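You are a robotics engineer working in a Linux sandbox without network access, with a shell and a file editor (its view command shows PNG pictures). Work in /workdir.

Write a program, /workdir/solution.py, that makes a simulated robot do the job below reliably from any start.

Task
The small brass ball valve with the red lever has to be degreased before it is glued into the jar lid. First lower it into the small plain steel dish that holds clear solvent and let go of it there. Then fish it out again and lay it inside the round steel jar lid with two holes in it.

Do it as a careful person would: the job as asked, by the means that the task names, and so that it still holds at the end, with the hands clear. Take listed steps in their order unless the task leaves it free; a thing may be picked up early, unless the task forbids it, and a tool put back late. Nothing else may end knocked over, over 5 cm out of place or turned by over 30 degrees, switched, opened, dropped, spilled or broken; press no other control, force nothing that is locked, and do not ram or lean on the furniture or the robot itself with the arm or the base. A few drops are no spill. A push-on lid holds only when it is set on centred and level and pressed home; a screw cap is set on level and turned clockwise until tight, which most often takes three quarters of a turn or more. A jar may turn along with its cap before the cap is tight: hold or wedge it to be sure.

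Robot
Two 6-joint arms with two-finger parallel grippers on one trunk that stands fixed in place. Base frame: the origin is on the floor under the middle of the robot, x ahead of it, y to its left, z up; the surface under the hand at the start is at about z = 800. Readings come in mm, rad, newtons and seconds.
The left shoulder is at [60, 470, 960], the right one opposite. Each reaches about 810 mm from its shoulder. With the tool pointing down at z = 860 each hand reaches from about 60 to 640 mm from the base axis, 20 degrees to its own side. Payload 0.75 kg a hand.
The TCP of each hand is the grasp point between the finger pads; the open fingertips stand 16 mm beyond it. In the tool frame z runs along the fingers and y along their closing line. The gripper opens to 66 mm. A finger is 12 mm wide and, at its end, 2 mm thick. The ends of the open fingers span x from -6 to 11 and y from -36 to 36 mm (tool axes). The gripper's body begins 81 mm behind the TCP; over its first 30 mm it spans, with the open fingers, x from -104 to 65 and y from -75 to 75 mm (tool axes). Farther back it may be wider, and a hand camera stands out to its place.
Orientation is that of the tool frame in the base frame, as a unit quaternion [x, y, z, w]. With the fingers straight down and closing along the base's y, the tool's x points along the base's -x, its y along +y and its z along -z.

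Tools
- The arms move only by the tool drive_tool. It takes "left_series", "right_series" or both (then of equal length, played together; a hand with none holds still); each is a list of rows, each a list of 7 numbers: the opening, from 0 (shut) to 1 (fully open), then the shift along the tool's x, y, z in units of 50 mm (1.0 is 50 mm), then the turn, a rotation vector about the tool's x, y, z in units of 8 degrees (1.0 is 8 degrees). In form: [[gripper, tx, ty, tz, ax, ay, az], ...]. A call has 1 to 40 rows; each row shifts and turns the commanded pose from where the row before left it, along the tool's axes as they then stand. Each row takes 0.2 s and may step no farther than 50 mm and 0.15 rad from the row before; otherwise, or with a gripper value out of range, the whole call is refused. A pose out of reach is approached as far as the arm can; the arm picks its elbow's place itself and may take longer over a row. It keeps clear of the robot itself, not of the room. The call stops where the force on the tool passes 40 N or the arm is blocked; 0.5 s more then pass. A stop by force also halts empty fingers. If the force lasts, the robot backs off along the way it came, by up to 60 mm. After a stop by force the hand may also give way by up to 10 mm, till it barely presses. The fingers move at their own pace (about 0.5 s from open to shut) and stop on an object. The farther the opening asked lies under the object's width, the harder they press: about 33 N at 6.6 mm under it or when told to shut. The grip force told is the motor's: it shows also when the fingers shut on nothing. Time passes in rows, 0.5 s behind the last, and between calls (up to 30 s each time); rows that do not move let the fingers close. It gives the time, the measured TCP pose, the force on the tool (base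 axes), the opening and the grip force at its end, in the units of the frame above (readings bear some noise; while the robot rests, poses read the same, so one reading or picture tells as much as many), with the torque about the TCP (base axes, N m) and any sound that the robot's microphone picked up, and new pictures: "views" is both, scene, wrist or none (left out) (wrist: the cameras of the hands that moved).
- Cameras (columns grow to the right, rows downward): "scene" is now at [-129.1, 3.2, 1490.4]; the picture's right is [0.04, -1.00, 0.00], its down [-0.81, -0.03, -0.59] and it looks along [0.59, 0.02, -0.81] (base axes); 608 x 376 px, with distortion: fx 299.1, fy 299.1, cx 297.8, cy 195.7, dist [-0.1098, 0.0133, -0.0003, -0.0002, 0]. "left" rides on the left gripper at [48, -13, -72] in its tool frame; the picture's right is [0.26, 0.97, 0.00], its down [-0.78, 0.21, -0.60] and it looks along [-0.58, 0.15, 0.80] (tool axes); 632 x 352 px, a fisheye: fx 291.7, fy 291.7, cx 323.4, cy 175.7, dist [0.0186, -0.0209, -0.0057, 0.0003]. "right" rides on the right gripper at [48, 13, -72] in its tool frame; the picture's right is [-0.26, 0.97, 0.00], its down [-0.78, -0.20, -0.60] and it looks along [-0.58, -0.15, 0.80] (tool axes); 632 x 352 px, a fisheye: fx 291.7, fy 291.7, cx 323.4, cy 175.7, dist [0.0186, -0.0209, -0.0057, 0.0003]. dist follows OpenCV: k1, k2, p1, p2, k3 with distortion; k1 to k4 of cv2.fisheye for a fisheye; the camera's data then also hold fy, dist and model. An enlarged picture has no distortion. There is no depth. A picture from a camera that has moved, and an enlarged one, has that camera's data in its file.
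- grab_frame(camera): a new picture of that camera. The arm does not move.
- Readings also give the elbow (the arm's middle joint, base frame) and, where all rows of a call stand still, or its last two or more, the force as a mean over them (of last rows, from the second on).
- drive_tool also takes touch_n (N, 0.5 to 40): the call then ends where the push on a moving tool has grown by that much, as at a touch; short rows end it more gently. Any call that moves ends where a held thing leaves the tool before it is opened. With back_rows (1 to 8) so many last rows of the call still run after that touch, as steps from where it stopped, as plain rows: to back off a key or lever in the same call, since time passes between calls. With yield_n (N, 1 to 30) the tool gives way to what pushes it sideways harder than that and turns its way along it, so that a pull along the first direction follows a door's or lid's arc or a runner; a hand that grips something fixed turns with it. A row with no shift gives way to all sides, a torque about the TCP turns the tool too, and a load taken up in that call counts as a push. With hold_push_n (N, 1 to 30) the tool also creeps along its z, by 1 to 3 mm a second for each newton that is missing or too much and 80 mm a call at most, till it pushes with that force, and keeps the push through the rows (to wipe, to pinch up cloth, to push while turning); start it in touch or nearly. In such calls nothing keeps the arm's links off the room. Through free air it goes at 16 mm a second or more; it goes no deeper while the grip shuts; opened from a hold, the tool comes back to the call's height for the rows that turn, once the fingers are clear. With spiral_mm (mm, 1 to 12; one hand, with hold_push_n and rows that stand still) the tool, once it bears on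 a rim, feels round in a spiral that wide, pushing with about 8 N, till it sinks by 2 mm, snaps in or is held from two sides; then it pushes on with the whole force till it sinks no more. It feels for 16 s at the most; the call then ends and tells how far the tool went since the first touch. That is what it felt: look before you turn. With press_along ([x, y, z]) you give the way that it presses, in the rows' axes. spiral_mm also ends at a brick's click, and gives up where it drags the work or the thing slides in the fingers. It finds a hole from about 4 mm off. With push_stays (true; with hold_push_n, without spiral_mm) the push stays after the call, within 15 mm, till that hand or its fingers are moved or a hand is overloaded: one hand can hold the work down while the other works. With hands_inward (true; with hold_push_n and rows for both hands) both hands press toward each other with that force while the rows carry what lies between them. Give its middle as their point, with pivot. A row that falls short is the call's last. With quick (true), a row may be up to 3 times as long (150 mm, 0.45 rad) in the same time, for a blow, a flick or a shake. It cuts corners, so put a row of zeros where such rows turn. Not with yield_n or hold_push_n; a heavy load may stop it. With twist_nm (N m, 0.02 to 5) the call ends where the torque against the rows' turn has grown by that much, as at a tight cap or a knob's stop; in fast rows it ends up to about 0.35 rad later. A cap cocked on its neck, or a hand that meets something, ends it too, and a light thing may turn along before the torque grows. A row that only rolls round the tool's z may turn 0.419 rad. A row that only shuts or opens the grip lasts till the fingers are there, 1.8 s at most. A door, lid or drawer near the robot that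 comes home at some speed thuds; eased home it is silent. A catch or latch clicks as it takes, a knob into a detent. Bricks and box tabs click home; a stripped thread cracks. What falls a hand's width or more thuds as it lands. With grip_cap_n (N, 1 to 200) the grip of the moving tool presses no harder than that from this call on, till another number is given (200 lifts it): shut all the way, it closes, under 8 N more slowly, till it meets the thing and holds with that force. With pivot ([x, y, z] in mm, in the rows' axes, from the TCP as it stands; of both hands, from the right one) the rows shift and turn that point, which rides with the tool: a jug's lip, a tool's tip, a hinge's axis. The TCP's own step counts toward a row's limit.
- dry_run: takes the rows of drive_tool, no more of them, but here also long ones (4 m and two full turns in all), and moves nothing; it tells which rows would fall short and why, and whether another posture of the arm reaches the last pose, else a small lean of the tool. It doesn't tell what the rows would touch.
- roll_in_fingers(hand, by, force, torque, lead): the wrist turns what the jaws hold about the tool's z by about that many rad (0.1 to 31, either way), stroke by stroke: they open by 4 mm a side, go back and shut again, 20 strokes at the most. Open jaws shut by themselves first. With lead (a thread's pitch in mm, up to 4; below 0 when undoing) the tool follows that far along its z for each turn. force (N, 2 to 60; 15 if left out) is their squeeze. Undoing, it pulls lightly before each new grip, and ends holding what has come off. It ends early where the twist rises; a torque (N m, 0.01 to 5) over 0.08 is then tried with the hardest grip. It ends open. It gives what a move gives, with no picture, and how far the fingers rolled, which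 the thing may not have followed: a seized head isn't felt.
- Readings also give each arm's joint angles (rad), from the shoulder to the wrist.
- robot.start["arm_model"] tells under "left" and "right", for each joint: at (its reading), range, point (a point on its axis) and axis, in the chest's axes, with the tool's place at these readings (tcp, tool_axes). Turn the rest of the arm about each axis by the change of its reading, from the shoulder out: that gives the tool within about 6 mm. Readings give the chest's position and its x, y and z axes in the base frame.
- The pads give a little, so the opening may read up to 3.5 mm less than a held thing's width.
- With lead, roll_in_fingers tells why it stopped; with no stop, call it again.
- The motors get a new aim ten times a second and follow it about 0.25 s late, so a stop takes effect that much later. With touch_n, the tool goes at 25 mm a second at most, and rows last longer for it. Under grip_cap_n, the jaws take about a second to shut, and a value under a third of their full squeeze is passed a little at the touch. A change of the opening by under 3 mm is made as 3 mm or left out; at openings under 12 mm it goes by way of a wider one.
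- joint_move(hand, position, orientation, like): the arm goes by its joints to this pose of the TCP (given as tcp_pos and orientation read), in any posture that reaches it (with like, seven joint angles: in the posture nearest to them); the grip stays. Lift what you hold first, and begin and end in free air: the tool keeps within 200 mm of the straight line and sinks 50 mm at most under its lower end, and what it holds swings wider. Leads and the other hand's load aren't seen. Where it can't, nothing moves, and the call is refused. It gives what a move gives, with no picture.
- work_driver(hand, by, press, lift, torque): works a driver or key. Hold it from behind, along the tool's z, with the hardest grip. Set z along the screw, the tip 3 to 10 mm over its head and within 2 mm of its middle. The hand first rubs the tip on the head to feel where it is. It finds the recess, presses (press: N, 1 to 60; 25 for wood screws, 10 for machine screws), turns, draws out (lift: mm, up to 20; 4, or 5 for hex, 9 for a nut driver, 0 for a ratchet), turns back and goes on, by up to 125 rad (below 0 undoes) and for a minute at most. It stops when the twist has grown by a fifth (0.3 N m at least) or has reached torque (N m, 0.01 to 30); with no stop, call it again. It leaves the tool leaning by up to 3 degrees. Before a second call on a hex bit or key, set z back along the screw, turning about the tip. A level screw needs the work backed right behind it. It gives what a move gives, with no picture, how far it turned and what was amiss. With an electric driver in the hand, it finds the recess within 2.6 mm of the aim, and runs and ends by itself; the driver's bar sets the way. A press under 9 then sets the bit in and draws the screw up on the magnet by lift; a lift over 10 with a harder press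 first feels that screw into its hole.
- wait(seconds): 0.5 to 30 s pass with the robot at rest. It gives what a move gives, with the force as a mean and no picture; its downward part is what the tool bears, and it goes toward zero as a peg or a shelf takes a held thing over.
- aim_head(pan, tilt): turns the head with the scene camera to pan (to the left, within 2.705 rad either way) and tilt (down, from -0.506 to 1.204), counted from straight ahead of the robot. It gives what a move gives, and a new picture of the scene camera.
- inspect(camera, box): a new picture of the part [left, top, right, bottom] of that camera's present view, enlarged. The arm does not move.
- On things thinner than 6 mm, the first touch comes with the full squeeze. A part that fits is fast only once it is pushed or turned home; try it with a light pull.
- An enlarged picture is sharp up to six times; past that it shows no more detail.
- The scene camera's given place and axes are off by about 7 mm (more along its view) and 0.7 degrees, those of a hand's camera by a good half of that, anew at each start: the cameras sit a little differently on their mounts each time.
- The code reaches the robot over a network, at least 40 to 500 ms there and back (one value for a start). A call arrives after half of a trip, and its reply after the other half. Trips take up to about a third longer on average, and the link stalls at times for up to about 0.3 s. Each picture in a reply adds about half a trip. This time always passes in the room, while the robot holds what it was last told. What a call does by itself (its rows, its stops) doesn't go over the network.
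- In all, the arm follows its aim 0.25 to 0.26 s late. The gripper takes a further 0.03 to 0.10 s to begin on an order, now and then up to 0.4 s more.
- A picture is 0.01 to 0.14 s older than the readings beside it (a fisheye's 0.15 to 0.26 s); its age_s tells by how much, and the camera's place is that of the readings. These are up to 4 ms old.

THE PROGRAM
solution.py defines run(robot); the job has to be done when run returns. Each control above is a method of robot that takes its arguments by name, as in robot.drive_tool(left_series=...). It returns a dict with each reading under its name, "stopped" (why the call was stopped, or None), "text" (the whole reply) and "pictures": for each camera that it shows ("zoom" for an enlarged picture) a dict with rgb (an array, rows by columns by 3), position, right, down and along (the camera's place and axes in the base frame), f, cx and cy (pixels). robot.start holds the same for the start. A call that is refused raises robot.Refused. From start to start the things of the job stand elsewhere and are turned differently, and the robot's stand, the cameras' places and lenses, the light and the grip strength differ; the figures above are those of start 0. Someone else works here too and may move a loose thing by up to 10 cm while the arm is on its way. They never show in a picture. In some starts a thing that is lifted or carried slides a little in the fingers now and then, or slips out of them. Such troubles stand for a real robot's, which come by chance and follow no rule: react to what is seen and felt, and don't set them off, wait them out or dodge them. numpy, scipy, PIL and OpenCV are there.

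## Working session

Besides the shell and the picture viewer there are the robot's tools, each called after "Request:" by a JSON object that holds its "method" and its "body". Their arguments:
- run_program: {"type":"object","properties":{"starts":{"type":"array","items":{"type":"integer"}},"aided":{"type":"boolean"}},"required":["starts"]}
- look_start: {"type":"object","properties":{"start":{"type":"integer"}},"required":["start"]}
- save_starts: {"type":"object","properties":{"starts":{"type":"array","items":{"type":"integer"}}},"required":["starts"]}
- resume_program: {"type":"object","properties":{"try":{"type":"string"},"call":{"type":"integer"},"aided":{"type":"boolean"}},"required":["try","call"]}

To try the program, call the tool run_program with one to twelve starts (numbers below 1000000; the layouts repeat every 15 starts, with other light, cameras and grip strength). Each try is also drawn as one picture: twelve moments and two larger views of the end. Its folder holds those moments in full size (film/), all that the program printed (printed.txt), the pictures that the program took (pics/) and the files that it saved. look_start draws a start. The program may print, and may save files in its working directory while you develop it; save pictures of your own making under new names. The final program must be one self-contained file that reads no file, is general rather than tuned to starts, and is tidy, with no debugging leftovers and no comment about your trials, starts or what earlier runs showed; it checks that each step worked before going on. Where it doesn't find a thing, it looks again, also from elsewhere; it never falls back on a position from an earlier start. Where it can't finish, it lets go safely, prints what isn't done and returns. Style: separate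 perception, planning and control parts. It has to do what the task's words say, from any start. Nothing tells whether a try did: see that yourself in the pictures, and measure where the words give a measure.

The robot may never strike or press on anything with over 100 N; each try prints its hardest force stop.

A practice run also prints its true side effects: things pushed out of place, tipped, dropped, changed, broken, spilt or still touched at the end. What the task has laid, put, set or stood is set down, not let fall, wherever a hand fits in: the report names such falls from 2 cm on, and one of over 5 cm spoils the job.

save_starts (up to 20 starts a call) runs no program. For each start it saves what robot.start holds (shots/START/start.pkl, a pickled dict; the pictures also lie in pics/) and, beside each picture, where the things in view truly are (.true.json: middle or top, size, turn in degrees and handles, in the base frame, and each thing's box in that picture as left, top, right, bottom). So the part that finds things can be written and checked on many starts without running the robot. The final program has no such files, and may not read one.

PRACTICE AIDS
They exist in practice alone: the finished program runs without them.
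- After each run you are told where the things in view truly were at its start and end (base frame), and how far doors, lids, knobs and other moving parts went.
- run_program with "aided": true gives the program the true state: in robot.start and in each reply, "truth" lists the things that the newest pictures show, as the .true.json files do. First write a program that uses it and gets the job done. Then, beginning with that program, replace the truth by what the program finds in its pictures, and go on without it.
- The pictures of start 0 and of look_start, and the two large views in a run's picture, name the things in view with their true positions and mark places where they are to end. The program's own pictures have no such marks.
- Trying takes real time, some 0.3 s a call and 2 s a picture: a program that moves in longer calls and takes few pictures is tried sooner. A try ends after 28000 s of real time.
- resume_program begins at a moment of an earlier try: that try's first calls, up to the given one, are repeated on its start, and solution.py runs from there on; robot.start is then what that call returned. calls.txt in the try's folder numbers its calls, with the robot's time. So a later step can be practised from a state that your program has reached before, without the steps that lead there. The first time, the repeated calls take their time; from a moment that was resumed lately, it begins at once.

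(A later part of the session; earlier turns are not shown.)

Request:
{"method": "run_program", "body": {"starts": [0,1,2,3,4,5,6,7,8,9,10,11]}}

```text
start 0: the program ran to its end; ended at 9 s after 6 calls; force stops 0; side effects: none; picture: runs/004_start0/film.png
truly, at the start (base frame, mm): 
truly, at the end (base frame, mm): 
7]
clock: 2.2
left_tcp_pos: [325.4, 263.8, 1106.7]
left_orientation: [0.0, 1.0, 0.003, -0.003]
left_force: [-5.5, 3.1, -5.7]
left_mean force: [-5.12, 3.77, -4.78]
left_wrist_torque: [-0.14, -0.31, 0.01]
left_finger_gap: 65.9
left_grip_force: 0.1
left_joint angles: [0.661, -0.061, 0.0, 1.485, 0.0, 1.728, 0.66]
left_elbow: [93.1, 444.9, 1263.0]
right_tcp_pos: [289.0, 6.7, 1017.2]
right_orientation: [-0.002, 1.0, -0.005, -0.004]
right_force: [-2.5, -4.5, -3.3]
right_mean force: [-2.63, -4.57, -2.75]
right_wrist_torque: [0.08, -0.16, -0.02]
right_finger_gap: 65.9
right_grip_force: 0.0
right_joint angles: [1.121, 0.702, 0.0, 0.646, 0.005, 1.808, 1.119]
right_elbow: [163.8, -255.1, 1150.9]
left joints allow a turn about the tool's z of: [3.665, -2.269]
chest position: [0.0, -0.1, 960.1]
chest axes: [[1.0, 0.0, 0.0], [0.0, 1.0, 0.0], [0.0, 0.0, 1.0]]
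head pan, tilt: [0.042, 0.942]
clock: 6.2
left_tcp_pos: [301.7, 518.2, 1097.0]
left_orientation: [-0.001, 1.0, -0.003, -0.005]
left_force: [11.1, 0.8, 7.1]
left_wrist_torque: [0.05, 0.33, 0.07]
left_finger_gap: 65.9
left_grip_force: 0.0
left_joint angles: [-0.199, -0.356, 0.0, 1.812, 0.003, 1.7, -0.199]
left_elbow: [12.0, 460.0, 1262.0]
right_tcp_pos: [297.2, -519.4, 1099.1]
right_orientation: [0.0, 1.0, 0.009, 0.0]
right_force: [-8.4, 2.4, -9.6]
right_wrist_torque: [-0.19, -0.39, -0.07]
right_finger_gap: 65.9
right_grip_force: 0.0
right_joint angles: [-0.22, -0.375, 0.0, 1.82, 0.017, 1.702, -0.218]
right_elbow: [7.2, -458.0, 1261.2]
left joints allow a turn about the tool's z of: [2.793, -3.142]
right joints allow a turn about the tool's z of: [3.142, -2.793]
chest position: [0.0, -0.1, 960.1]
chest axes: [[1.0, 0.0, 0.0], [0.0, 1.0, 0.0], [0.0, 0.0, 1.0]]
head pan, tilt: [0.042, 0.942]
clock: 7.6
left_tcp_pos: [301.5, 518.5, 1096.9]
left_orientation: [-0.001, 1.0, -0.004, -0.005]
left_force: [10.8, 0.0, 7.5]
left_wrist_torque: [0.01, 0.34, 0.0]
left_finger_gap: 65.9
left_grip_force: 0.1
left_joint angles: [-0.201, -0.358, 0.0, 1.812, 0.003, 1.7, -0.199]
left_elbow: [12.0, 460.0, 1262.0]
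right_tcp_pos: [297.2, -520.6, 1099.9]
right_orientation: [0.002, 1.0, 0.009, 0.001]
right_force: [-7.6, 3.7, -8.4]
right_wrist_torque: [-0.17, -0.4, -0.07]
right_finger_gap: 65.9
right_grip_force: 0.0
right_joint angles: [-0.225, -0.375, 0.0, 1.817, 0.017, 1.703, -0.22]
right_elbow: [7.2, -458.0, 1261.2]
chest position: [0.0, -0.1, 960.1]
chest axes: [[1.0, 0.0, 0.0], [0.0, 1.0, 0.0], [0.0, 0.0, 1.0]]
head pan, tilt: [0.152, 0.85]

start 1: the program ran to its end; ended at 8 s after 6 calls; force stops 0; side effects: none; picture: runs/004_start1/film.png
truly, at the start (base frame, mm): 
truly, at the end (base frame, mm): 
left_tcp_pos: [302.0, 185.3, 1102.5]
left_orientation: [0.001, 1.0, 0.005, -0.004]
left_force: [0.2, 1.0, -1.1]
left_mean force: [-0.01, 0.98, -1.16]
left_wrist_torque: [-0.14, 0.02, -0.06]
left_finger_gap: 66.0
left_grip_force: 0.1
left_joint angles: [0.866, 0.068, 0.0, 1.347, 0.0, 1.738, 0.864]
left_elbow: [112.1, 408.8, 1255.0]
right_tcp_pos: [342.8, -88.6, 1016.8]
right_orientation: [-0.001, 1.0, -0.005, -0.003]
right_force: [7.5, 9.5, 6.7]
right_mean force: [7.91, 10.42, 6.89]
right_wrist_torque: [-0.34, 0.21, -0.02]
right_finger_gap: 66.0
right_grip_force: 0.1
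right_joint angles: [0.934, 0.422, 0.0, 1.124, 0.0, 1.607, 0.93]
right_elbow: [165.9, -328.0, 1209.1]
left joints allow a turn about the tool's z of: [3.84, -2.094]
chest position: [-0.0, -0.0, 960.0]
chest axes: [[1.0, 0.0, 0.0], [0.0, 1.0, 0.0], [0.0, 0.0, 1.0]]
head pan, tilt: [-0.316, 1.018]
clock: 5.8
left_tcp_pos: [297.5, 519.2, 1095.7]
left_orientation: [-0.001, 1.0, -0.008, -0.004]
left_force: [-2.5, -1.3, -1.9]
left_wrist_torque: [-0.03, 0.39, 0.03]
left_finger_gap: 66.0
left_grip_force: 0.0
left_joint angles: [-0.215, -0.37, 0.0, 1.827, 0.012, 1.696, -0.211]
left_elbow: [8.0, 458.8, 1261.0]
right_tcp_pos: [299.6, -522.7, 1095.8]
right_orientation: [0.001, 1.0, 0.01, -0.005]
right_force: [-4.7, 1.4, -11.3]
right_wrist_torque: [-0.14, -0.4, -0.04]
right_finger_gap: 66.0
right_grip_force: 0.0
right_joint angles: [-0.229, -0.36, 0.0, 1.819, 0.016, 1.698, -0.227]
right_elbow: [11.1, -458.9, 1262.0]
left joints allow a turn about the tool's z of: [2.793, -3.142]
right joints allow a turn about the tool's z of: [3.142, -2.793]
chest position: [-0.0, -0.0, 960.0]
chest axes: [[1.0, 0.0, 0.0], [0.0, 1.0, 0.0], [0.0, 0.0, 1.0]]
head pan, tilt: [-0.316, 1.018]
clock: 7.2
left_tcp_pos: [297.8, 520.2, 1095.8]
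left_orientation: [-0.002, 1.0, -0.008, -0.003]
left_force: [-1.0, -1.3, -0.6]
left_wrist_torque: [0.03, 0.35, 0.06]
left_finger_gap: 66.0
left_grip_force: 0.0
left_joint angles: [-0.218, -0.37, 0.0, 1.826, 0.012, 1.696, -0.213]
left_elbow: [8.0, 458.8, 1261.0]
right_tcp_pos: [299.3, -523.9, 1097.3]
right_orientation: [0.002, 1.0, 0.01, -0.004]
right_force: [-5.1, 3.2, -9.8]
right_wrist_torque: [-0.23, -0.39, -0.05]
right_finger_gap: 66.0
right_grip_force: 0.1
right_joint angles: [-0.234, -0.36, 0.0, 1.813, 0.016, 1.702, -0.229]
right_elbow: [11.0, -457.9, 1262.1]
chest position: [-0.0, -0.0, 960.0]
chest axes: [[1.0, 0.0, 0.0], [0.0, 1.0, 0.0], [0.0, 0.0, 1.0]]
head pan, tilt: [0.15, 0.852]

start 2: the program ran to its end; ended at 8 s after 6 calls; force stops 0; side effects: none; picture: runs/004_start2/film.png
truly, at the start (base frame, mm): 
truly, at the end (base frame, mm): 
clock: 2.1
left_tcp_pos: [303.2, 288.6, 1108.3]
left_orientation: [0.0, 1.0, 0.003, -0.003]
left_force: [-4.4, 3.8, -5.1]
left_mean force: [-4.41, 2.56, -5.72]
left_wrist_torque: [-0.17, -0.32, 0.03]
left_finger_gap: 66.0
left_grip_force: 0.0
left_joint angles: [0.641, -0.169, 0.0, 1.599, 0.0, 1.721, 0.639]
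left_elbow: [66.1, 464.9, 1266.1]
right_tcp_pos: [349.6, -58.0, 1017.7]
right_orientation: [0.0, 1.0, -0.006, -0.003]
right_force: [-3.3, -4.7, -3.4]
right_mean force: [-3.87, -5.93, -3.8]
right_wrist_torque: [0.26, -0.08, 0.05]
right_finger_gap: 66.0
right_grip_force: 0.0
right_joint angles: [0.958, 0.553, 0.0, 0.908, -0.002, 1.695, 0.958]
right_elbow: [180.0, -300.1, 1184.1]
left joints allow a turn about the tool's z of: [3.665, -2.269]
chest position: [-0.2, 0.0, 960.1]
chest axes: [[1.0, 0.0, 0.0], [0.0, 1.0, 0.0], [0.0, 0.0, 1.0]]
head pan, tilt: [0.007, 1.016]
clock: 6.1
left_tcp_pos: [300.3, 519.7, 1098.8]
left_orientation: [0.0, 1.0, -0.004, -0.006]
left_force: [0.3, -2.3, -1.7]
left_wrist_torque: [0.0, 0.37, 0.04]
left_finger_gap: 66.0
left_grip_force: 0.0
left_joint angles: [-0.209, -0.36, 0.0, 1.806, 0.007, 1.707, -0.209]
left_elbow: [11.1, 460.1, 1262.0]
right_tcp_pos: [299.7, -520.9, 1092.1]
right_orientation: [0.0, 1.0, 0.014, -0.009]
right_force: [-0.7, 1.5, -8.8]
right_wrist_torque: [-0.11, -0.29, -0.06]
right_finger_gap: 66.0
right_grip_force: 0.0
right_joint angles: [-0.229, -0.358, 0.0, 1.829, 0.023, 1.695, -0.227]
right_elbow: [12.0, -459.1, 1262.2]
left joints allow a turn about the tool's z of: [2.793, -3.142]
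right joints allow a turn about the tool's z of: [3.142, -2.793]
chest position: [-0.2, 0.0, 960.1]
chest axes: [[1.0, 0.0, 0.0], [0.0, 1.0, 0.0], [0.0, 0.0, 1.0]]
head pan, tilt: [0.007, 1.016]
clock: 7.5
left_tcp_pos: [300.4, 520.7, 1098.9]
left_orientation: [0.001, 1.0, -0.005, -0.004]
left_force: [3.0, -0.7, 1.2]
left_wrist_torque: [0.02, 0.4, 0.06]
left_finger_gap: 66.0
left_grip_force: 0.0
left_joint angles: [-0.215, -0.36, 0.0, 1.806, 0.009, 1.705, -0.216]
left_elbow: [10.8, 458.9, 1261.9]
right_tcp_pos: [299.6, -521.3, 1092.6]
right_orientation: [0.0, 1.0, 0.014, -0.008]
right_force: [-1.5, 0.4, -8.7]
right_wrist_torque: [-0.2, -0.27, -0.04]
right_finger_gap: 66.0
right_grip_force: 0.0
right_joint angles: [-0.23, -0.358, 0.0, 1.827, 0.023, 1.695, -0.227]
right_elbow: [12.0, -459.1, 1262.2]
chest position: [-0.2, 0.0, 960.1]
chest axes: [[1.0, 0.0, 0.0], [0.0, 1.0, 0.0], [0.0, 0.0, 1.0]]
head pan, tilt: [0.152, 0.85]

start 3: the program ran to its end; ended at 7 s after 6 calls; force stops 0; side effects: none; picture: runs/004_start3/film.png
truly, at the start (base frame, mm): 
truly, at the end (base frame, mm): 
.0
left_tcp_pos: [309.9, 281.3, 1143.8]
left_orientation: [0.0, 1.0, 0.003, -0.004]
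left_force: [-2.4, 1.4, -3.6]
left_mean force: [-2.0, 1.21, -3.67]
left_wrist_torque: [-0.22, -0.34, -0.03]
left_finger_gap: 65.9
left_grip_force: 0.1
left_joint angles: [0.646, -0.112, 0.0, 1.415, 0.0, 1.848, 0.644]
left_elbow: [80.9, 454.1, 1264.9]
right_tcp_pos: [352.1, -39.6, 1017.0]
right_orientation: [-0.001, 1.0, -0.006, -0.004]
right_force: [-4.4, -7.6, -4.5]
right_mean force: [-4.81, -7.33, -3.63]
right_wrist_torque: [0.19, -0.03, 0.02]
right_finger_gap: 65.9
right_grip_force: 0.0
right_joint angles: [0.976, 0.644, 0.0, 0.75, -0.002, 1.763, 0.972]
right_elbow: [188.1, -281.0, 1164.1]
left joints allow a turn about the tool's z of: [3.665, -2.269]
chest position: [-0.1, -0.0, 959.9]
chest axes: [[1.0, 0.0, 0.0], [0.0, 1.0, 0.0], [0.0, 0.0, 1.0]]
head pan, tilt: [0.054, 0.958]
clock: 5.8
left_tcp_pos: [300.6, 519.5, 1097.2]
left_orientation: [0.0, 1.0, -0.004, -0.007]
left_force: [11.7, 2.1, 10.4]
left_wrist_torque: [-0.02, 0.46, 0.05]
left_finger_gap: 65.9
left_grip_force: 0.2
left_joint angles: [-0.208, -0.358, 0.0, 1.812, 0.005, 1.703, -0.206]
left_elbow: [12.1, 460.0, 1262.0]
right_tcp_pos: [300.1, -517.5, 1092.4]
right_orientation: [-0.001, 1.0, 0.01, -0.008]
right_force: [-0.6, 1.4, -7.5]
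right_wrist_torque: [-0.16, -0.33, -0.05]
right_finger_gap: 65.9
right_grip_force: 0.0
right_joint angles: [-0.208, -0.36, 0.0, 1.831, 0.016, 1.691, -0.209]
right_elbow: [11.0, -460.0, 1262.1]
left joints allow a turn about the tool's z of: [2.793, -3.142]
right joints allow a turn about the tool's z of: [3.142, -2.793]
chest position: [-0.1, -0.0, 959.9]
chest axes: [[1.0, 0.0, 0.0], [0.0, 1.0, 0.0], [0.0, 0.0, 1.0]]
head pan, tilt: [0.054, 0.958]
clock: 7.0
left_tcp_pos: [300.8, 520.3, 1096.6]
left_orientation: [0.001, 1.0, -0.004, -0.006]
left_force: [10.3, 0.4, 6.5]
left_wrist_torque: [0.05, 0.26, 0.07]
left_finger_gap: 65.9
left_grip_force: 0.0
left_joint angles: [-0.211, -0.358, 0.0, 1.813, 0.007, 1.7, -0.213]
left_elbow: [12.1, 460.0, 1262.0]
right_tcp_pos: [300.0, -518.5, 1092.6]
right_orientation: [0.0, 1.0, 0.01, -0.007]
right_force: [0.1, 2.1, -7.1]
right_wrist_torque: [-0.22, -0.3, -0.09]
right_finger_gap: 65.9
right_grip_force: 0.1
right_joint angles: [-0.213, -0.361, 0.0, 1.829, 0.017, 1.691, -0.211]
right_elbow: [11.1, -459.0, 1261.9]
chest position: [-0.1, -0.0, 959.9]
chest axes: [[1.0, 0.0, 0.0], [0.0, 1.0, 0.0], [0.0, 0.0, 1.0]]
head pan, tilt: [0.15, 0.85]

start 4: the program ran to its end; ended at 8 s after 6 calls; force stops 0; side effects: none; picture: runs/004_start4/film.png
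truly, at the start (base frame, mm): 
truly, at the end (base frame, mm): 
.0
left_tcp_pos: [295.7, 195.8, 1109.4]
left_orientation: [0.0, 1.0, 0.004, -0.002]
left_force: [1.5, -1.3, 1.7]
left_mean force: [2.01, -1.56, 2.69]
left_wrist_torque: [0.12, 0.18, -0.02]
left_finger_gap: 66.0
left_grip_force: 0.0
left_joint angles: [0.86, 0.028, 0.0, 1.372, 0.0, 1.751, 0.859]
left_elbow: [104.1, 418.1, 1258.0]
right_tcp_pos: [348.0, -61.2, 1017.2]
right_orientation: [-0.001, 1.0, -0.006, -0.005]
right_force: [0.6, 1.6, 0.3]
right_mean force: [0.57, 1.17, 0.58]
right_wrist_torque: [-0.07, 0.01, -0.04]
right_finger_gap: 66.0
right_grip_force: 0.1
right_joint angles: [0.956, 0.536, 0.0, 0.935, 0.002, 1.684, 0.955]
right_elbow: [178.0, -302.9, 1187.1]
left joints allow a turn about the tool's z of: [3.84, -2.094]
chest position: [-0.0, -0.1, 960.0]
chest axes: [[1.0, 0.0, 0.0], [0.0, 1.0, 0.0], [0.0, 0.0, 1.0]]
head pan, tilt: [0.387, 1.038]
clock: 6.0
left_tcp_pos: [299.6, 519.7, 1097.5]
left_orientation: [-0.001, 1.0, -0.007, -0.005]
left_force: [-0.9, -2.3, 0.6]
left_wrist_torque: [-0.04, 0.5, 0.05]
left_finger_gap: 66.0
left_grip_force: 0.0
left_joint angles: [-0.215, -0.361, 0.0, 1.813, 0.012, 1.703, -0.213]
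left_elbow: [11.1, 459.0, 1261.9]
right_tcp_pos: [298.7, -521.4, 1094.4]
right_orientation: [0.001, 1.0, 0.01, -0.006]
right_force: [-2.4, 1.9, -9.3]
right_wrist_torque: [-0.16, -0.34, -0.06]
right_finger_gap: 66.0
right_grip_force: 0.1
right_joint angles: [-0.225, -0.363, 0.0, 1.826, 0.016, 1.696, -0.222]
right_elbow: [10.2, -459.1, 1262.0]
left joints allow a turn about the tool's z of: [2.793, -3.142]
right joints allow a turn about the tool's z of: [3.142, -2.793]
chest position: [-0.0, -0.1, 960.0]
chest axes: [[1.0, 0.0, 0.0], [0.0, 1.0, 0.0], [0.0, 0.0, 1.0]]
head pan, tilt: [0.387, 1.038]
clock: 7.3
left_tcp_pos: [299.9, 520.2, 1097.5]
left_orientation: [0.0, 1.0, -0.009, -0.003]
left_force: [-1.8, -2.1, -0.9]
left_wrist_torque: [-0.01, 0.43, 0.04]
left_finger_gap: 66.0
left_grip_force: 0.0
left_joint angles: [-0.22, -0.361, 0.0, 1.813, 0.016, 1.702, -0.218]
left_elbow: [11.1, 459.0, 1261.9]
right_tcp_pos: [298.9, -521.5, 1094.9]
right_orientation: [0.002, 1.0, 0.012, -0.004]
right_force: [-1.3, 1.5, -9.4]
right_wrist_torque: [-0.13, -0.25, -0.06]
right_finger_gap: 66.0
right_grip_force: 0.1
right_joint angles: [-0.23, -0.363, 0.0, 1.824, 0.023, 1.696, -0.225]
right_elbow: [10.0, -458.1, 1262.0]
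chest position: [-0.0, -0.1, 960.0]
chest axes: [[1.0, 0.0, 0.0], [0.0, 1.0, 0.0], [0.0, 0.0, 1.0]]
head pan, tilt: [0.152, 0.852]

start 5: the program ran to its end; ended at 9 s after 6 calls; force stops 0; side effects: none; picture: runs/004_start5/film.png
truly, at the start (base frame, mm): 
truly, at the end (base frame, mm): 
]
clock: 2.2
left_tcp_pos: [399.9, 226.5, 1019.0]
left_orientation: [0.0, 1.0, 0.003, -0.006]
left_force: [1.0, -0.8, 0.6]
left_mean force: [0.74, -1.36, 0.64]
left_wrist_torque: [0.03, -0.12, 0.0]
left_finger_gap: 66.0
left_grip_force: 0.0
left_joint angles: [0.62, 0.213, 0.0, 1.431, 0.003, 1.511, 0.62]
left_elbow: [159.0, 399.1, 1241.0]
right_tcp_pos: [283.7, -61.3, 1063.4]
right_orientation: [0.001, 1.0, -0.004, -0.001]
right_force: [5.7, 10.7, 7.0]
right_mean force: [6.57, 10.88, 7.52]
right_wrist_torque: [-0.3, 0.28, 0.0]
right_finger_gap: 66.0
right_grip_force: 0.1
right_joint angles: [1.072, 0.4, 0.0, 1.004, -0.003, 1.747, 1.072]
right_elbow: [142.0, -319.1, 1213.0]
left joints allow a turn about the tool's z of: [3.665, -2.443]
chest position: [0.0, 0.0, 960.0]
chest axes: [[1.0, 0.0, 0.0], [0.0, 1.0, 0.0], [0.0, 0.0, 1.0]]
head pan, tilt: [-0.307, 0.866]
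clock: 6.4
left_tcp_pos: [300.4, 521.2, 1092.7]
left_orientation: [-0.001, 1.0, -0.007, -0.01]
left_force: [2.7, 0.0, -8.8]
left_wrist_torque: [0.12, -0.27, 0.06]
left_finger_gap: 66.0
left_grip_force: 0.0
left_joint angles: [-0.218, -0.354, 0.0, 1.824, 0.009, 1.696, -0.215]
left_elbow: [13.0, 460.2, 1262.0]
right_tcp_pos: [297.1, -521.4, 1098.7]
right_orientation: [-0.001, 1.0, 0.008, 0.001]
right_force: [-9.4, 4.0, -9.1]
right_wrist_torque: [-0.19, -0.35, -0.08]
right_finger_gap: 66.0
right_grip_force: 0.1
right_joint angles: [-0.227, -0.375, 0.0, 1.82, 0.016, 1.698, -0.227]
right_elbow: [6.9, -458.1, 1261.1]
left joints allow a turn about the tool's z of: [2.793, -3.142]
right joints allow a turn about the tool's z of: [3.142, -2.793]
chest position: [0.0, 0.0, 960.0]
chest axes: [[1.0, 0.0, 0.0], [0.0, 1.0, 0.0], [0.0, 0.0, 1.0]]
head pan, tilt: [-0.307, 0.866]
clock: 8.0
left_tcp_pos: [300.2, 521.4, 1093.2]
left_orientation: [-0.001, 1.0, -0.007, -0.01]
left_force: [4.2, -0.1, -6.6]
left_wrist_torque: [0.15, -0.31, 0.07]
left_finger_gap: 66.0
left_grip_force: 0.1
left_joint angles: [-0.218, -0.354, 0.0, 1.822, 0.009, 1.696, -0.215]
left_elbow: [13.0, 460.2, 1262.0]
right_tcp_pos: [297.3, -521.9, 1099.0]
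right_orientation: [-0.001, 1.0, 0.01, 0.002]
right_force: [-9.0, 3.9, -8.8]
right_wrist_torque: [-0.12, -0.27, -0.03]
right_finger_gap: 66.0
right_grip_force: 0.0
right_joint angles: [-0.23, -0.375, 0.0, 1.819, 0.019, 1.698, -0.23]
right_elbow: [6.9, -458.1, 1261.1]
chest position: [0.0, 0.0, 960.0]
chest axes: [[1.0, 0.0, 0.0], [0.0, 1.0, 0.0], [0.0, 0.0, 1.0]]
head pan, tilt: [0.15, 0.848]

start 6: the program ran to its end; ended at 11 s after 6 calls; force stops 0; side effects: none; picture: runs/004_start6/film.png
truly, at the start (base frame, mm): 
truly, at the end (base frame, mm): 
.6
left_tcp_pos: [342.7, 239.3, 1076.5]
left_orientation: [0.001, 1.0, 0.003, -0.004]
left_force: [0.6, -1.0, 1.5]
left_mean force: [0.77, -0.96, 1.3]
left_wrist_torque: [0.18, 0.1, -0.01]
left_finger_gap: 65.9
left_grip_force: 0.1
left_joint angles: [0.682, 0.026, 0.0, 1.485, 0.002, 1.641, 0.681]
left_elbow: [112.0, 427.0, 1257.9]
right_tcp_pos: [334.4, -115.1, 1018.2]
right_orientation: [-0.001, 1.0, -0.005, -0.003]
right_force: [-0.7, -0.4, -0.6]
right_mean force: [-0.4, -1.37, -1.14]
right_wrist_torque: [0.24, -0.04, 0.01]
right_finger_gap: 65.9
right_grip_force: 0.1
right_joint angles: [0.913, 0.323, 0.0, 1.274, 0.0, 1.559, 0.909]
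right_elbow: [153.0, -350.0, 1226.0]
left joints allow a turn about the tool's z of: [3.665, -2.269]
chest position: [0.0, 0.1, 960.0]
chest axes: [[1.0, 0.0, 0.0], [0.0, 1.0, 0.0], [0.0, 0.0, 1.0]]
head pan, tilt: [-0.284, 0.894]
clock: 6.8
left_tcp_pos: [302.6, 519.2, 1094.7]
left_orientation: [-0.003, 1.0, -0.007, -0.005]
left_force: [4.5, 0.4, -2.3]
left_wrist_torque: [0.16, -0.29, 0.04]
left_finger_gap: 65.9
left_grip_force: 0.2
left_joint angles: [-0.209, -0.353, 0.0, 1.817, 0.012, 1.693, -0.204]
left_elbow: [12.8, 460.0, 1262.0]
right_tcp_pos: [299.8, -517.7, 1094.9]
right_orientation: [0.002, 1.0, 0.01, -0.005]
right_force: [-3.0, 0.9, -8.6]
right_wrist_torque: [-0.18, -0.3, -0.04]
right_finger_gap: 65.9
right_grip_force: 0.0
right_joint angles: [-0.211, -0.363, 0.0, 1.824, 0.017, 1.696, -0.206]
right_elbow: [9.9, -458.8, 1262.1]
left joints allow a turn about the tool's z of: [2.793, -3.142]
right joints allow a turn about the tool's z of: [3.142, -2.793]
chest position: [0.0, 0.1, 960.0]
chest axes: [[1.0, 0.0, 0.0], [0.0, 1.0, 0.0], [0.0, 0.0, 1.0]]
head pan, tilt: [-0.284, 0.894]
clock: 8.6
left_tcp_pos: [302.4, 519.6, 1094.9]
left_orientation: [-0.003, 1.0, -0.007, -0.005]
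left_force: [5.1, 0.6, -1.5]
left_wrist_torque: [0.16, -0.24, 0.08]
left_finger_gap: 65.9
left_grip_force: 0.0
left_joint angles: [-0.211, -0.354, 0.0, 1.817, 0.012, 1.693, -0.206]
left_elbow: [12.8, 460.0, 1262.0]
right_tcp_pos: [299.5, -518.3, 1095.4]
right_orientation: [0.003, 1.0, 0.01, -0.005]
right_force: [-2.0, 0.6, -6.9]
right_wrist_torque: [-0.14, -0.3, -0.06]
right_finger_gap: 65.9
right_grip_force: 0.1
right_joint angles: [-0.215, -0.363, 0.0, 1.822, 0.019, 1.698, -0.208]
right_elbow: [9.9, -458.8, 1262.1]
chest position: [0.0, 0.1, 960.0]
chest axes: [[1.0, 0.0, 0.0], [0.0, 1.0, 0.0], [0.0, 0.0, 1.0]]
head pan, tilt: [0.148, 0.85]

start 7: the program ran to its end; ended at 8 s after 6 calls; force stops 0; side effects: none; picture: runs/004_start7/film.png
truly, at the start (base frame, mm): 
truly, at the end (base frame, mm): 
lock: 2.0
left_tcp_pos: [318.8, 155.8, 1074.6]
left_orientation: [0.001, 1.0, 0.004, -0.002]
left_force: [0.6, -1.6, 1.8]
left_mean force: [1.18, -1.33, 2.14]
left_wrist_torque: [0.3, 0.21, -0.01]
left_finger_gap: 65.9
left_grip_force: 0.0
left_joint angles: [0.883, 0.173, 0.0, 1.302, -0.002, 1.677, 0.88]
left_elbow: [130.2, 385.1, 1244.9]
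right_tcp_pos: [326.1, -138.1, 1018.7]
right_orientation: [0.0, 1.0, -0.004, -0.003]
right_force: [0.5, 1.2, 0.9]
right_mean force: [0.72, 1.37, 0.34]
right_wrist_torque: [-0.02, -0.14, 0.0]
right_finger_gap: 65.9
right_grip_force: 0.2
right_joint angles: [0.895, 0.237, 0.0, 1.398, 0.0, 1.518, 0.895]
right_elbow: [140.0, -370.2, 1238.0]
left joints allow a turn about the tool's z of: [3.84, -2.094]
chest position: [-0.1, 0.0, 960.1]
chest axes: [[1.0, 0.0, 0.0], [0.0, 1.0, 0.0], [0.0, 0.0, 1.0]]
head pan, tilt: [-0.096, 1.051]
clock: 5.8
left_tcp_pos: [299.2, 521.1, 1093.2]
left_orientation: [0.002, 1.0, -0.009, -0.008]
left_force: [-0.4, -0.7, -7.7]
left_wrist_torque: [0.11, -0.29, 0.09]
left_finger_gap: 65.9
left_grip_force: 0.0
left_joint angles: [-0.222, -0.361, 0.0, 1.827, 0.012, 1.695, -0.225]
left_elbow: [10.9, 459.0, 1261.9]
right_tcp_pos: [298.6, -519.3, 1094.3]
right_orientation: [0.0, 1.0, 0.008, -0.006]
right_force: [-4.4, 1.7, -10.1]
right_wrist_torque: [-0.13, -0.37, -0.06]
right_finger_gap: 65.9
right_grip_force: 0.1
right_joint angles: [-0.213, -0.365, 0.0, 1.827, 0.012, 1.696, -0.213]
right_elbow: [9.9, -459.1, 1262.1]
left joints allow a turn about the tool's z of: [2.793, -3.142]
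right joints allow a turn about the tool's z of: [3.142, -2.793]
chest position: [-0.1, 0.0, 960.1]
chest axes: [[1.0, 0.0, 0.0], [0.0, 1.0, 0.0], [0.0, 0.0, 1.0]]
head pan, tilt: [-0.096, 1.051]
clock: 7.1
left_tcp_pos: [298.7, 522.8, 1093.5]
left_orientation: [0.0, 1.0, -0.01, -0.007]
left_force: [1.0, -2.4, -6.2]
left_wrist_torque: [0.21, -0.32, 0.05]
left_finger_gap: 65.9
left_grip_force: 0.1
left_joint angles: [-0.232, -0.361, 0.0, 1.826, 0.017, 1.695, -0.23]
left_elbow: [11.0, 457.9, 1262.1]
right_tcp_pos: [298.7, -520.0, 1095.3]
right_orientation: [0.001, 1.0, 0.008, -0.005]
right_force: [-3.8, 2.2, -9.3]
right_wrist_torque: [-0.2, -0.33, -0.01]
right_finger_gap: 65.9
right_grip_force: 0.1
right_joint angles: [-0.218, -0.365, 0.0, 1.824, 0.012, 1.696, -0.215]
right_elbow: [9.9, -459.1, 1262.1]
chest position: [-0.1, 0.0, 960.1]
chest axes: [[1.0, 0.0, 0.0], [0.0, 1.0, 0.0], [0.0, 0.0, 1.0]]
head pan, tilt: [0.15, 0.85]

start 8: the program ran to its end; ended at 9 s after 6 calls; force stops 0; side effects: none; picture: runs/004_start8/film.png
truly, at the start (base frame, mm): 
truly, at the end (base frame, mm): 
clock: 2.2
left_tcp_pos: [332.3, 254.8, 1079.4]
left_orientation: [0.0, 1.0, 0.004, -0.003]
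left_force: [0.5, -0.4, 0.4]
left_mean force: [0.82, -0.49, 0.75]
left_wrist_torque: [0.09, 0.14, -0.02]
left_finger_gap: 66.0
left_grip_force: 0.0
left_joint angles: [0.668, -0.033, 0.0, 1.546, 0.0, 1.639, 0.667]
left_elbow: [99.1, 439.1, 1262.0]
right_tcp_pos: [289.8, -22.3, 1058.2]
right_orientation: [-0.001, 1.0, -0.005, -0.003]
right_force: [6.5, 12.8, 8.1]
right_mean force: [6.63, 13.8, 8.72]
right_wrist_torque: [-0.27, 0.11, 0.01]
right_finger_gap: 66.0
right_grip_force: 0.1
right_joint angles: [1.096, 0.593, 0.0, 0.7, 0.002, 1.861, 1.094]
right_elbow: [158.9, -277.1, 1175.1]
left joints allow a turn about the tool's z of: [3.665, -2.269]
chest position: [-0.0, 0.1, 959.9]
chest axes: [[1.0, 0.0, 0.0], [0.0, 1.0, 0.0], [0.0, 0.0, 1.0]]
head pan, tilt: [-0.143, 1.063]
clock: 6.2
left_tcp_pos: [299.4, 520.0, 1093.3]
left_orientation: [0.0, 1.0, -0.008, -0.01]
left_force: [5.5, 0.6, -3.5]
left_wrist_torque: [0.17, -0.41, 0.06]
left_finger_gap: 66.0
left_grip_force: 0.0
left_joint angles: [-0.216, -0.358, 0.0, 1.824, 0.012, 1.698, -0.215]
left_elbow: [12.0, 459.0, 1262.0]
right_tcp_pos: [297.0, -520.5, 1095.7]
right_orientation: [-0.001, 1.0, 0.01, -0.003]
right_force: [-7.4, 1.6, -10.2]
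right_wrist_torque: [-0.03, -0.34, -0.01]
right_finger_gap: 66.0
right_grip_force: 0.2
right_joint angles: [-0.225, -0.37, 0.0, 1.827, 0.017, 1.698, -0.225]
right_elbow: [8.0, -458.0, 1260.8]
left joints allow a turn about the tool's z of: [2.793, -3.142]
right joints allow a turn about the tool's z of: [3.142, -2.793]
chest position: [-0.0, 0.1, 959.9]
chest axes: [[1.0, 0.0, 0.0], [0.0, 1.0, 0.0], [0.0, 0.0, 1.0]]
head pan, tilt: [-0.143, 1.063]
clock: 7.6
left_tcp_pos: [299.0, 520.7, 1093.3]
left_orientation: [-0.002, 1.0, -0.008, -0.01]
left_force: [5.6, 0.1, -3.5]
left_wrist_torque: [0.19, -0.32, 0.07]
left_finger_gap: 66.0
left_grip_force: 0.1
left_joint angles: [-0.22, -0.358, 0.0, 1.824, 0.012, 1.698, -0.216]
left_elbow: [12.0, 459.0, 1262.0]
right_tcp_pos: [296.8, -522.6, 1096.3]
right_orientation: [0.001, 1.0, 0.011, -0.003]
right_force: [-6.4, 3.1, -8.3]
right_wrist_torque: [-0.08, -0.05, -0.01]
right_finger_gap: 66.0
right_grip_force: 0.1
right_joint angles: [-0.234, -0.37, 0.0, 1.826, 0.019, 1.698, -0.23]
right_elbow: [8.0, -458.0, 1260.8]
chest position: [-0.0, 0.1, 959.9]
chest axes: [[1.0, 0.0, 0.0], [0.0, 1.0, 0.0], [0.0, 0.0, 1.0]]
head pan, tilt: [0.15, 0.852]

start 9: the program ran to its end; ended at 7 s after 6 calls; force stops 0; side effects: none; picture: runs/004_start9/film.png
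truly, at the start (base frame, mm): 
truly, at the end (base frame, mm): 

clock: 2.0
left_tcp_pos: [363.1, 359.1, 1134.2]
left_orientation: [0.001, 1.0, 0.001, -0.004]
left_force: [2.5, -0.8, 2.0]
left_mean force: [2.85, -1.48, 3.38]
left_wrist_torque: [0.18, 0.26, -0.01]
left_finger_gap: 66.0
left_grip_force: 0.1
left_joint angles: [0.351, -0.089, 0.0, 1.426, 0.0, 1.815, 0.349]
left_elbow: [91.0, 458.9, 1263.9]
right_tcp_pos: [395.2, -610.7, 1026.1]
right_orientation: [0.001, 1.0, 0.007, -0.017]
right_force: [-0.5, -1.2, 1.6]
right_mean force: [-0.13, -0.53, 0.87]
right_wrist_torque: [0.12, 0.14, 0.04]
right_finger_gap: 66.0
right_grip_force: 0.0
right_joint angles: [-0.398, 0.044, 0.0, 1.632, 0.0, 1.503, -0.396]
right_elbow: [126.8, -498.0, 1257.0]
left joints allow a turn about the tool's z of: [3.316, -2.618]
chest position: [0.2, 0.0, 960.0]
chest axes: [[1.0, 0.0, 0.0], [0.0, 1.0, 0.0], [0.0, 0.0, 1.0]]
head pan, tilt: [-0.044, 0.813]
clock: 5.7
left_tcp_pos: [302.7, 519.6, 1098.2]
left_orientation: [-0.002, 1.0, -0.004, -0.004]
left_force: [12.4, 2.2, 9.8]
left_wrist_torque: [-0.01, 0.39, 0.03]
left_finger_gap: 66.0
left_grip_force: 0.0
left_joint angles: [-0.208, -0.353, 0.0, 1.805, 0.007, 1.702, -0.204]
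left_elbow: [13.1, 460.0, 1262.0]
right_tcp_pos: [301.8, -520.9, 1097.7]
right_orientation: [0.001, 1.0, 0.001, -0.001]
right_force: [10.9, -4.1, 4.8]
right_wrist_torque: [0.01, -0.37, 0.06]
right_finger_gap: 66.0
right_grip_force: 0.0
right_joint angles: [-0.208, -0.361, 0.0, 1.812, 0.0, 1.693, -0.208]
right_elbow: [11.0, -460.0, 1262.0]
left joints allow a turn about the tool's z of: [2.793, -3.142]
right joints allow a turn about the tool's z of: [3.142, -2.793]
chest position: [0.2, 0.0, 960.0]
chest axes: [[1.0, 0.0, 0.0], [0.0, 1.0, 0.0], [0.0, 0.0, 1.0]]
head pan, tilt: [-0.044, 0.813]
clock: 6.9
left_tcp_pos: [302.8, 520.4, 1097.6]
left_orientation: [-0.002, 1.0, -0.004, -0.004]
left_force: [12.4, 1.2, 10.0]
left_wrist_torque: [0.0, 0.37, 0.03]
left_finger_gap: 66.0
left_grip_force: 0.1
left_joint angles: [-0.209, -0.353, 0.0, 1.806, 0.007, 1.7, -0.206]
left_elbow: [13.1, 460.0, 1262.0]
right_tcp_pos: [301.6, -520.8, 1097.6]
right_orientation: [0.0, 1.0, 0.001, -0.002]
right_force: [10.5, -3.4, 4.3]
right_wrist_torque: [0.04, -0.38, 0.07]
right_finger_gap: 66.0
right_grip_force: 0.2
right_joint angles: [-0.208, -0.361, 0.0, 1.813, 0.0, 1.693, -0.208]
right_elbow: [11.0, -460.0, 1262.0]
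chest position: [0.2, 0.0, 960.0]
chest axes: [[1.0, 0.0, 0.0], [0.0, 1.0, 0.0], [0.0, 0.0, 1.0]]
head pan, tilt: [0.148, 0.85]

start 10: the program ran to its end; ended at 8 s after 6 calls; force stops 0; side effects: none; picture: runs/004_start10/film.png
truly, at the start (base frame, mm): 
truly, at the end (base frame, mm): 
2]
clock: 2.1
left_tcp_pos: [340.2, 407.6, 1095.0]
left_orientation: [0.0, 1.0, 0.003, -0.003]
left_force: [1.4, 0.9, 2.2]
left_mean force: [2.16, 0.41, 2.56]
left_wrist_torque: [-0.02, 0.3, -0.05]
left_finger_gap: 66.0
left_grip_force: 0.2
left_joint angles: [0.222, -0.229, 0.0, 1.703, -0.003, 1.676, 0.22]
left_elbow: [50.4, 471.9, 1266.1]
right_tcp_pos: [353.8, -24.7, 1014.7]
right_orientation: [0.0, 1.0, -0.007, -0.004]
right_force: [9.8, 13.4, 7.5]
right_mean force: [9.19, 14.39, 6.96]
right_wrist_torque: [-0.31, 0.18, -0.01]
right_finger_gap: 66.0
right_grip_force: 0.0
right_joint angles: [0.988, 0.735, 0.0, 0.593, 0.0, 1.829, 0.986]
right_elbow: [195.0, -265.1, 1143.0]
left joints allow a turn about the tool's z of: [3.142, -2.793]
chest position: [0.0, 0.0, 960.0]
chest axes: [[1.0, 0.0, 0.0], [0.0, 1.0, 0.0], [0.0, 0.0, 1.0]]
head pan, tilt: [0.014, 0.974]
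clock: 6.0
left_tcp_pos: [304.5, 519.9, 1098.2]
left_orientation: [0.001, 1.0, -0.002, -0.005]
left_force: [12.1, 0.3, 5.8]
left_wrist_torque: [0.17, -0.33, 0.06]
left_finger_gap: 66.0
left_grip_force: 0.0
left_joint angles: [-0.202, -0.347, 0.0, 1.799, 0.002, 1.702, -0.206]
left_elbow: [14.9, 461.1, 1261.9]
right_tcp_pos: [300.5, -521.5, 1095.0]
right_orientation: [0.001, 1.0, 0.014, -0.005]
right_force: [-0.7, 1.1, -8.5]
right_wrist_torque: [-0.18, -0.38, -0.02]
right_finger_gap: 66.0
right_grip_force: 0.0
right_joint angles: [-0.23, -0.358, 0.0, 1.819, 0.024, 1.698, -0.227]
right_elbow: [12.1, -458.9, 1262.0]
left joints allow a turn about the tool's z of: [2.793, -3.142]
right joints allow a turn about the tool's z of: [3.142, -2.793]
chest position: [0.0, 0.0, 960.0]
chest axes: [[1.0, 0.0, 0.0], [0.0, 1.0, 0.0], [0.0, 0.0, 1.0]]
head pan, tilt: [0.014, 0.974]
clock: 7.3
left_tcp_pos: [303.1, 520.4, 1098.7]
left_orientation: [0.001, 1.0, -0.004, -0.004]
left_force: [12.1, 0.6, 5.5]
left_wrist_torque: [0.03, 0.2, 0.03]
left_finger_gap: 66.0
left_grip_force: 0.0
left_joint angles: [-0.208, -0.353, 0.0, 1.801, 0.005, 1.702, -0.209]
left_elbow: [12.9, 459.9, 1262.1]
right_tcp_pos: [299.9, -523.2, 1095.4]
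right_orientation: [0.002, 1.0, 0.014, -0.004]
right_force: [-0.7, 1.2, -7.1]
right_wrist_torque: [-0.2, -0.3, -0.06]
right_finger_gap: 66.0
right_grip_force: 0.1
right_joint angles: [-0.237, -0.358, 0.0, 1.817, 0.024, 1.698, -0.232]
right_elbow: [11.9, -457.9, 1262.0]
chest position: [0.0, 0.0, 960.0]
chest axes: [[1.0, 0.0, 0.0], [0.0, 1.0, 0.0], [0.0, 0.0, 1.0]]
head pan, tilt: [0.148, 0.85]

start 11: the program ran to its end; ended at 8 s after 6 calls; force stops 0; side effects: none; picture: runs/004_start11/film.png
truly, at the start (base frame, mm): 
truly, at the end (base frame, mm): 
0.6]
clock: 2.1
left_tcp_pos: [306.2, 178.3, 1122.2]
left_orientation: [0.001, 1.0, 0.005, -0.003]
left_force: [0.0, 0.9, -0.6]
left_mean force: [0.17, 0.93, -0.89]
left_wrist_torque: [-0.05, 0.04, -0.02]
left_finger_gap: 65.9
left_grip_force: 0.0
left_joint angles: [0.871, 0.112, 0.0, 1.223, 0.0, 1.82, 0.867]
left_elbow: [120.1, 398.7, 1252.1]
right_tcp_pos: [288.3, -35.4, 1084.7]
right_orientation: [-0.001, 1.0, -0.005, -0.004]
right_force: [-2.7, -6.1, -4.4]
right_mean force: [-3.6, -6.58, -4.63]
right_wrist_torque: [0.09, -0.09, -0.01]
right_finger_gap: 65.9
right_grip_force: 0.1
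right_joint angles: [1.087, 0.571, 0.0, 0.646, 0.002, 1.939, 1.086]
right_elbow: [158.9, -281.9, 1180.0]
left joints allow a turn about the tool's z of: [3.84, -2.094]
chest position: [0.1, 0.2, 959.9]
chest axes: [[1.0, 0.0, 0.0], [0.0, 1.0, 0.0], [0.0, 0.0, 1.0]]
head pan, tilt: [0.3, 0.812]
clock: 5.9
left_tcp_pos: [300.8, 519.2, 1098.7]
left_orientation: [-0.002, 1.0, -0.008, -0.003]
left_force: [6.9, 0.8, 6.5]
left_wrist_torque: [0.0, 0.35, 0.05]
left_finger_gap: 65.9
left_grip_force: 0.1
left_joint angles: [-0.213, -0.36, 0.0, 1.808, 0.014, 1.703, -0.208]
left_elbow: [11.0, 459.0, 1262.2]
right_tcp_pos: [297.3, -522.3, 1095.6]
right_orientation: [0.001, 1.0, 0.01, 0.001]
right_force: [-7.9, 3.6, -8.9]
right_wrist_torque: [-0.11, -0.27, -0.06]
right_finger_gap: 65.9
right_grip_force: 0.1
right_joint angles: [-0.234, -0.375, 0.0, 1.831, 0.021, 1.689, -0.23]
right_elbow: [7.1, -457.1, 1261.1]
left joints allow a turn about the tool's z of: [2.793, -3.142]
right joints allow a turn about the tool's z of: [3.142, -2.793]
chest position: [0.1, 0.2, 959.9]
chest axes: [[1.0, 0.0, 0.0], [0.0, 1.0, 0.0], [0.0, 0.0, 1.0]]
head pan, tilt: [0.3, 0.812]
clock: 7.2
left_tcp_pos: [300.6, 519.7, 1098.5]
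left_orientation: [-0.003, 1.0, -0.008, -0.003]
left_force: [5.9, -0.6, 6.5]
left_wrist_torque: [-0.02, 0.36, 0.05]
left_finger_gap: 65.9
left_grip_force: 0.0
left_joint angles: [-0.215, -0.361, 0.0, 1.81, 0.014, 1.703, -0.209]
left_elbow: [11.0, 459.0, 1262.2]
right_tcp_pos: [297.1, -523.8, 1096.0]
right_orientation: [0.002, 1.0, 0.01, 0.001]
right_force: [-5.9, 2.1, -6.5]
right_wrist_torque: [-0.13, -0.2, 0.03]
right_finger_gap: 65.9
right_grip_force: 0.0
right_joint angles: [-0.241, -0.374, 0.0, 1.829, 0.021, 1.691, -0.236]
right_elbow: [7.1, -457.1, 1261.1]
chest position: [0.1, 0.2, 959.9]
chest axes: [[1.0, 0.0, 0.0], [0.0, 1.0, 0.0], [0.0, 0.0, 1.0]]
head pan, tilt: [0.148, 0.85]
```

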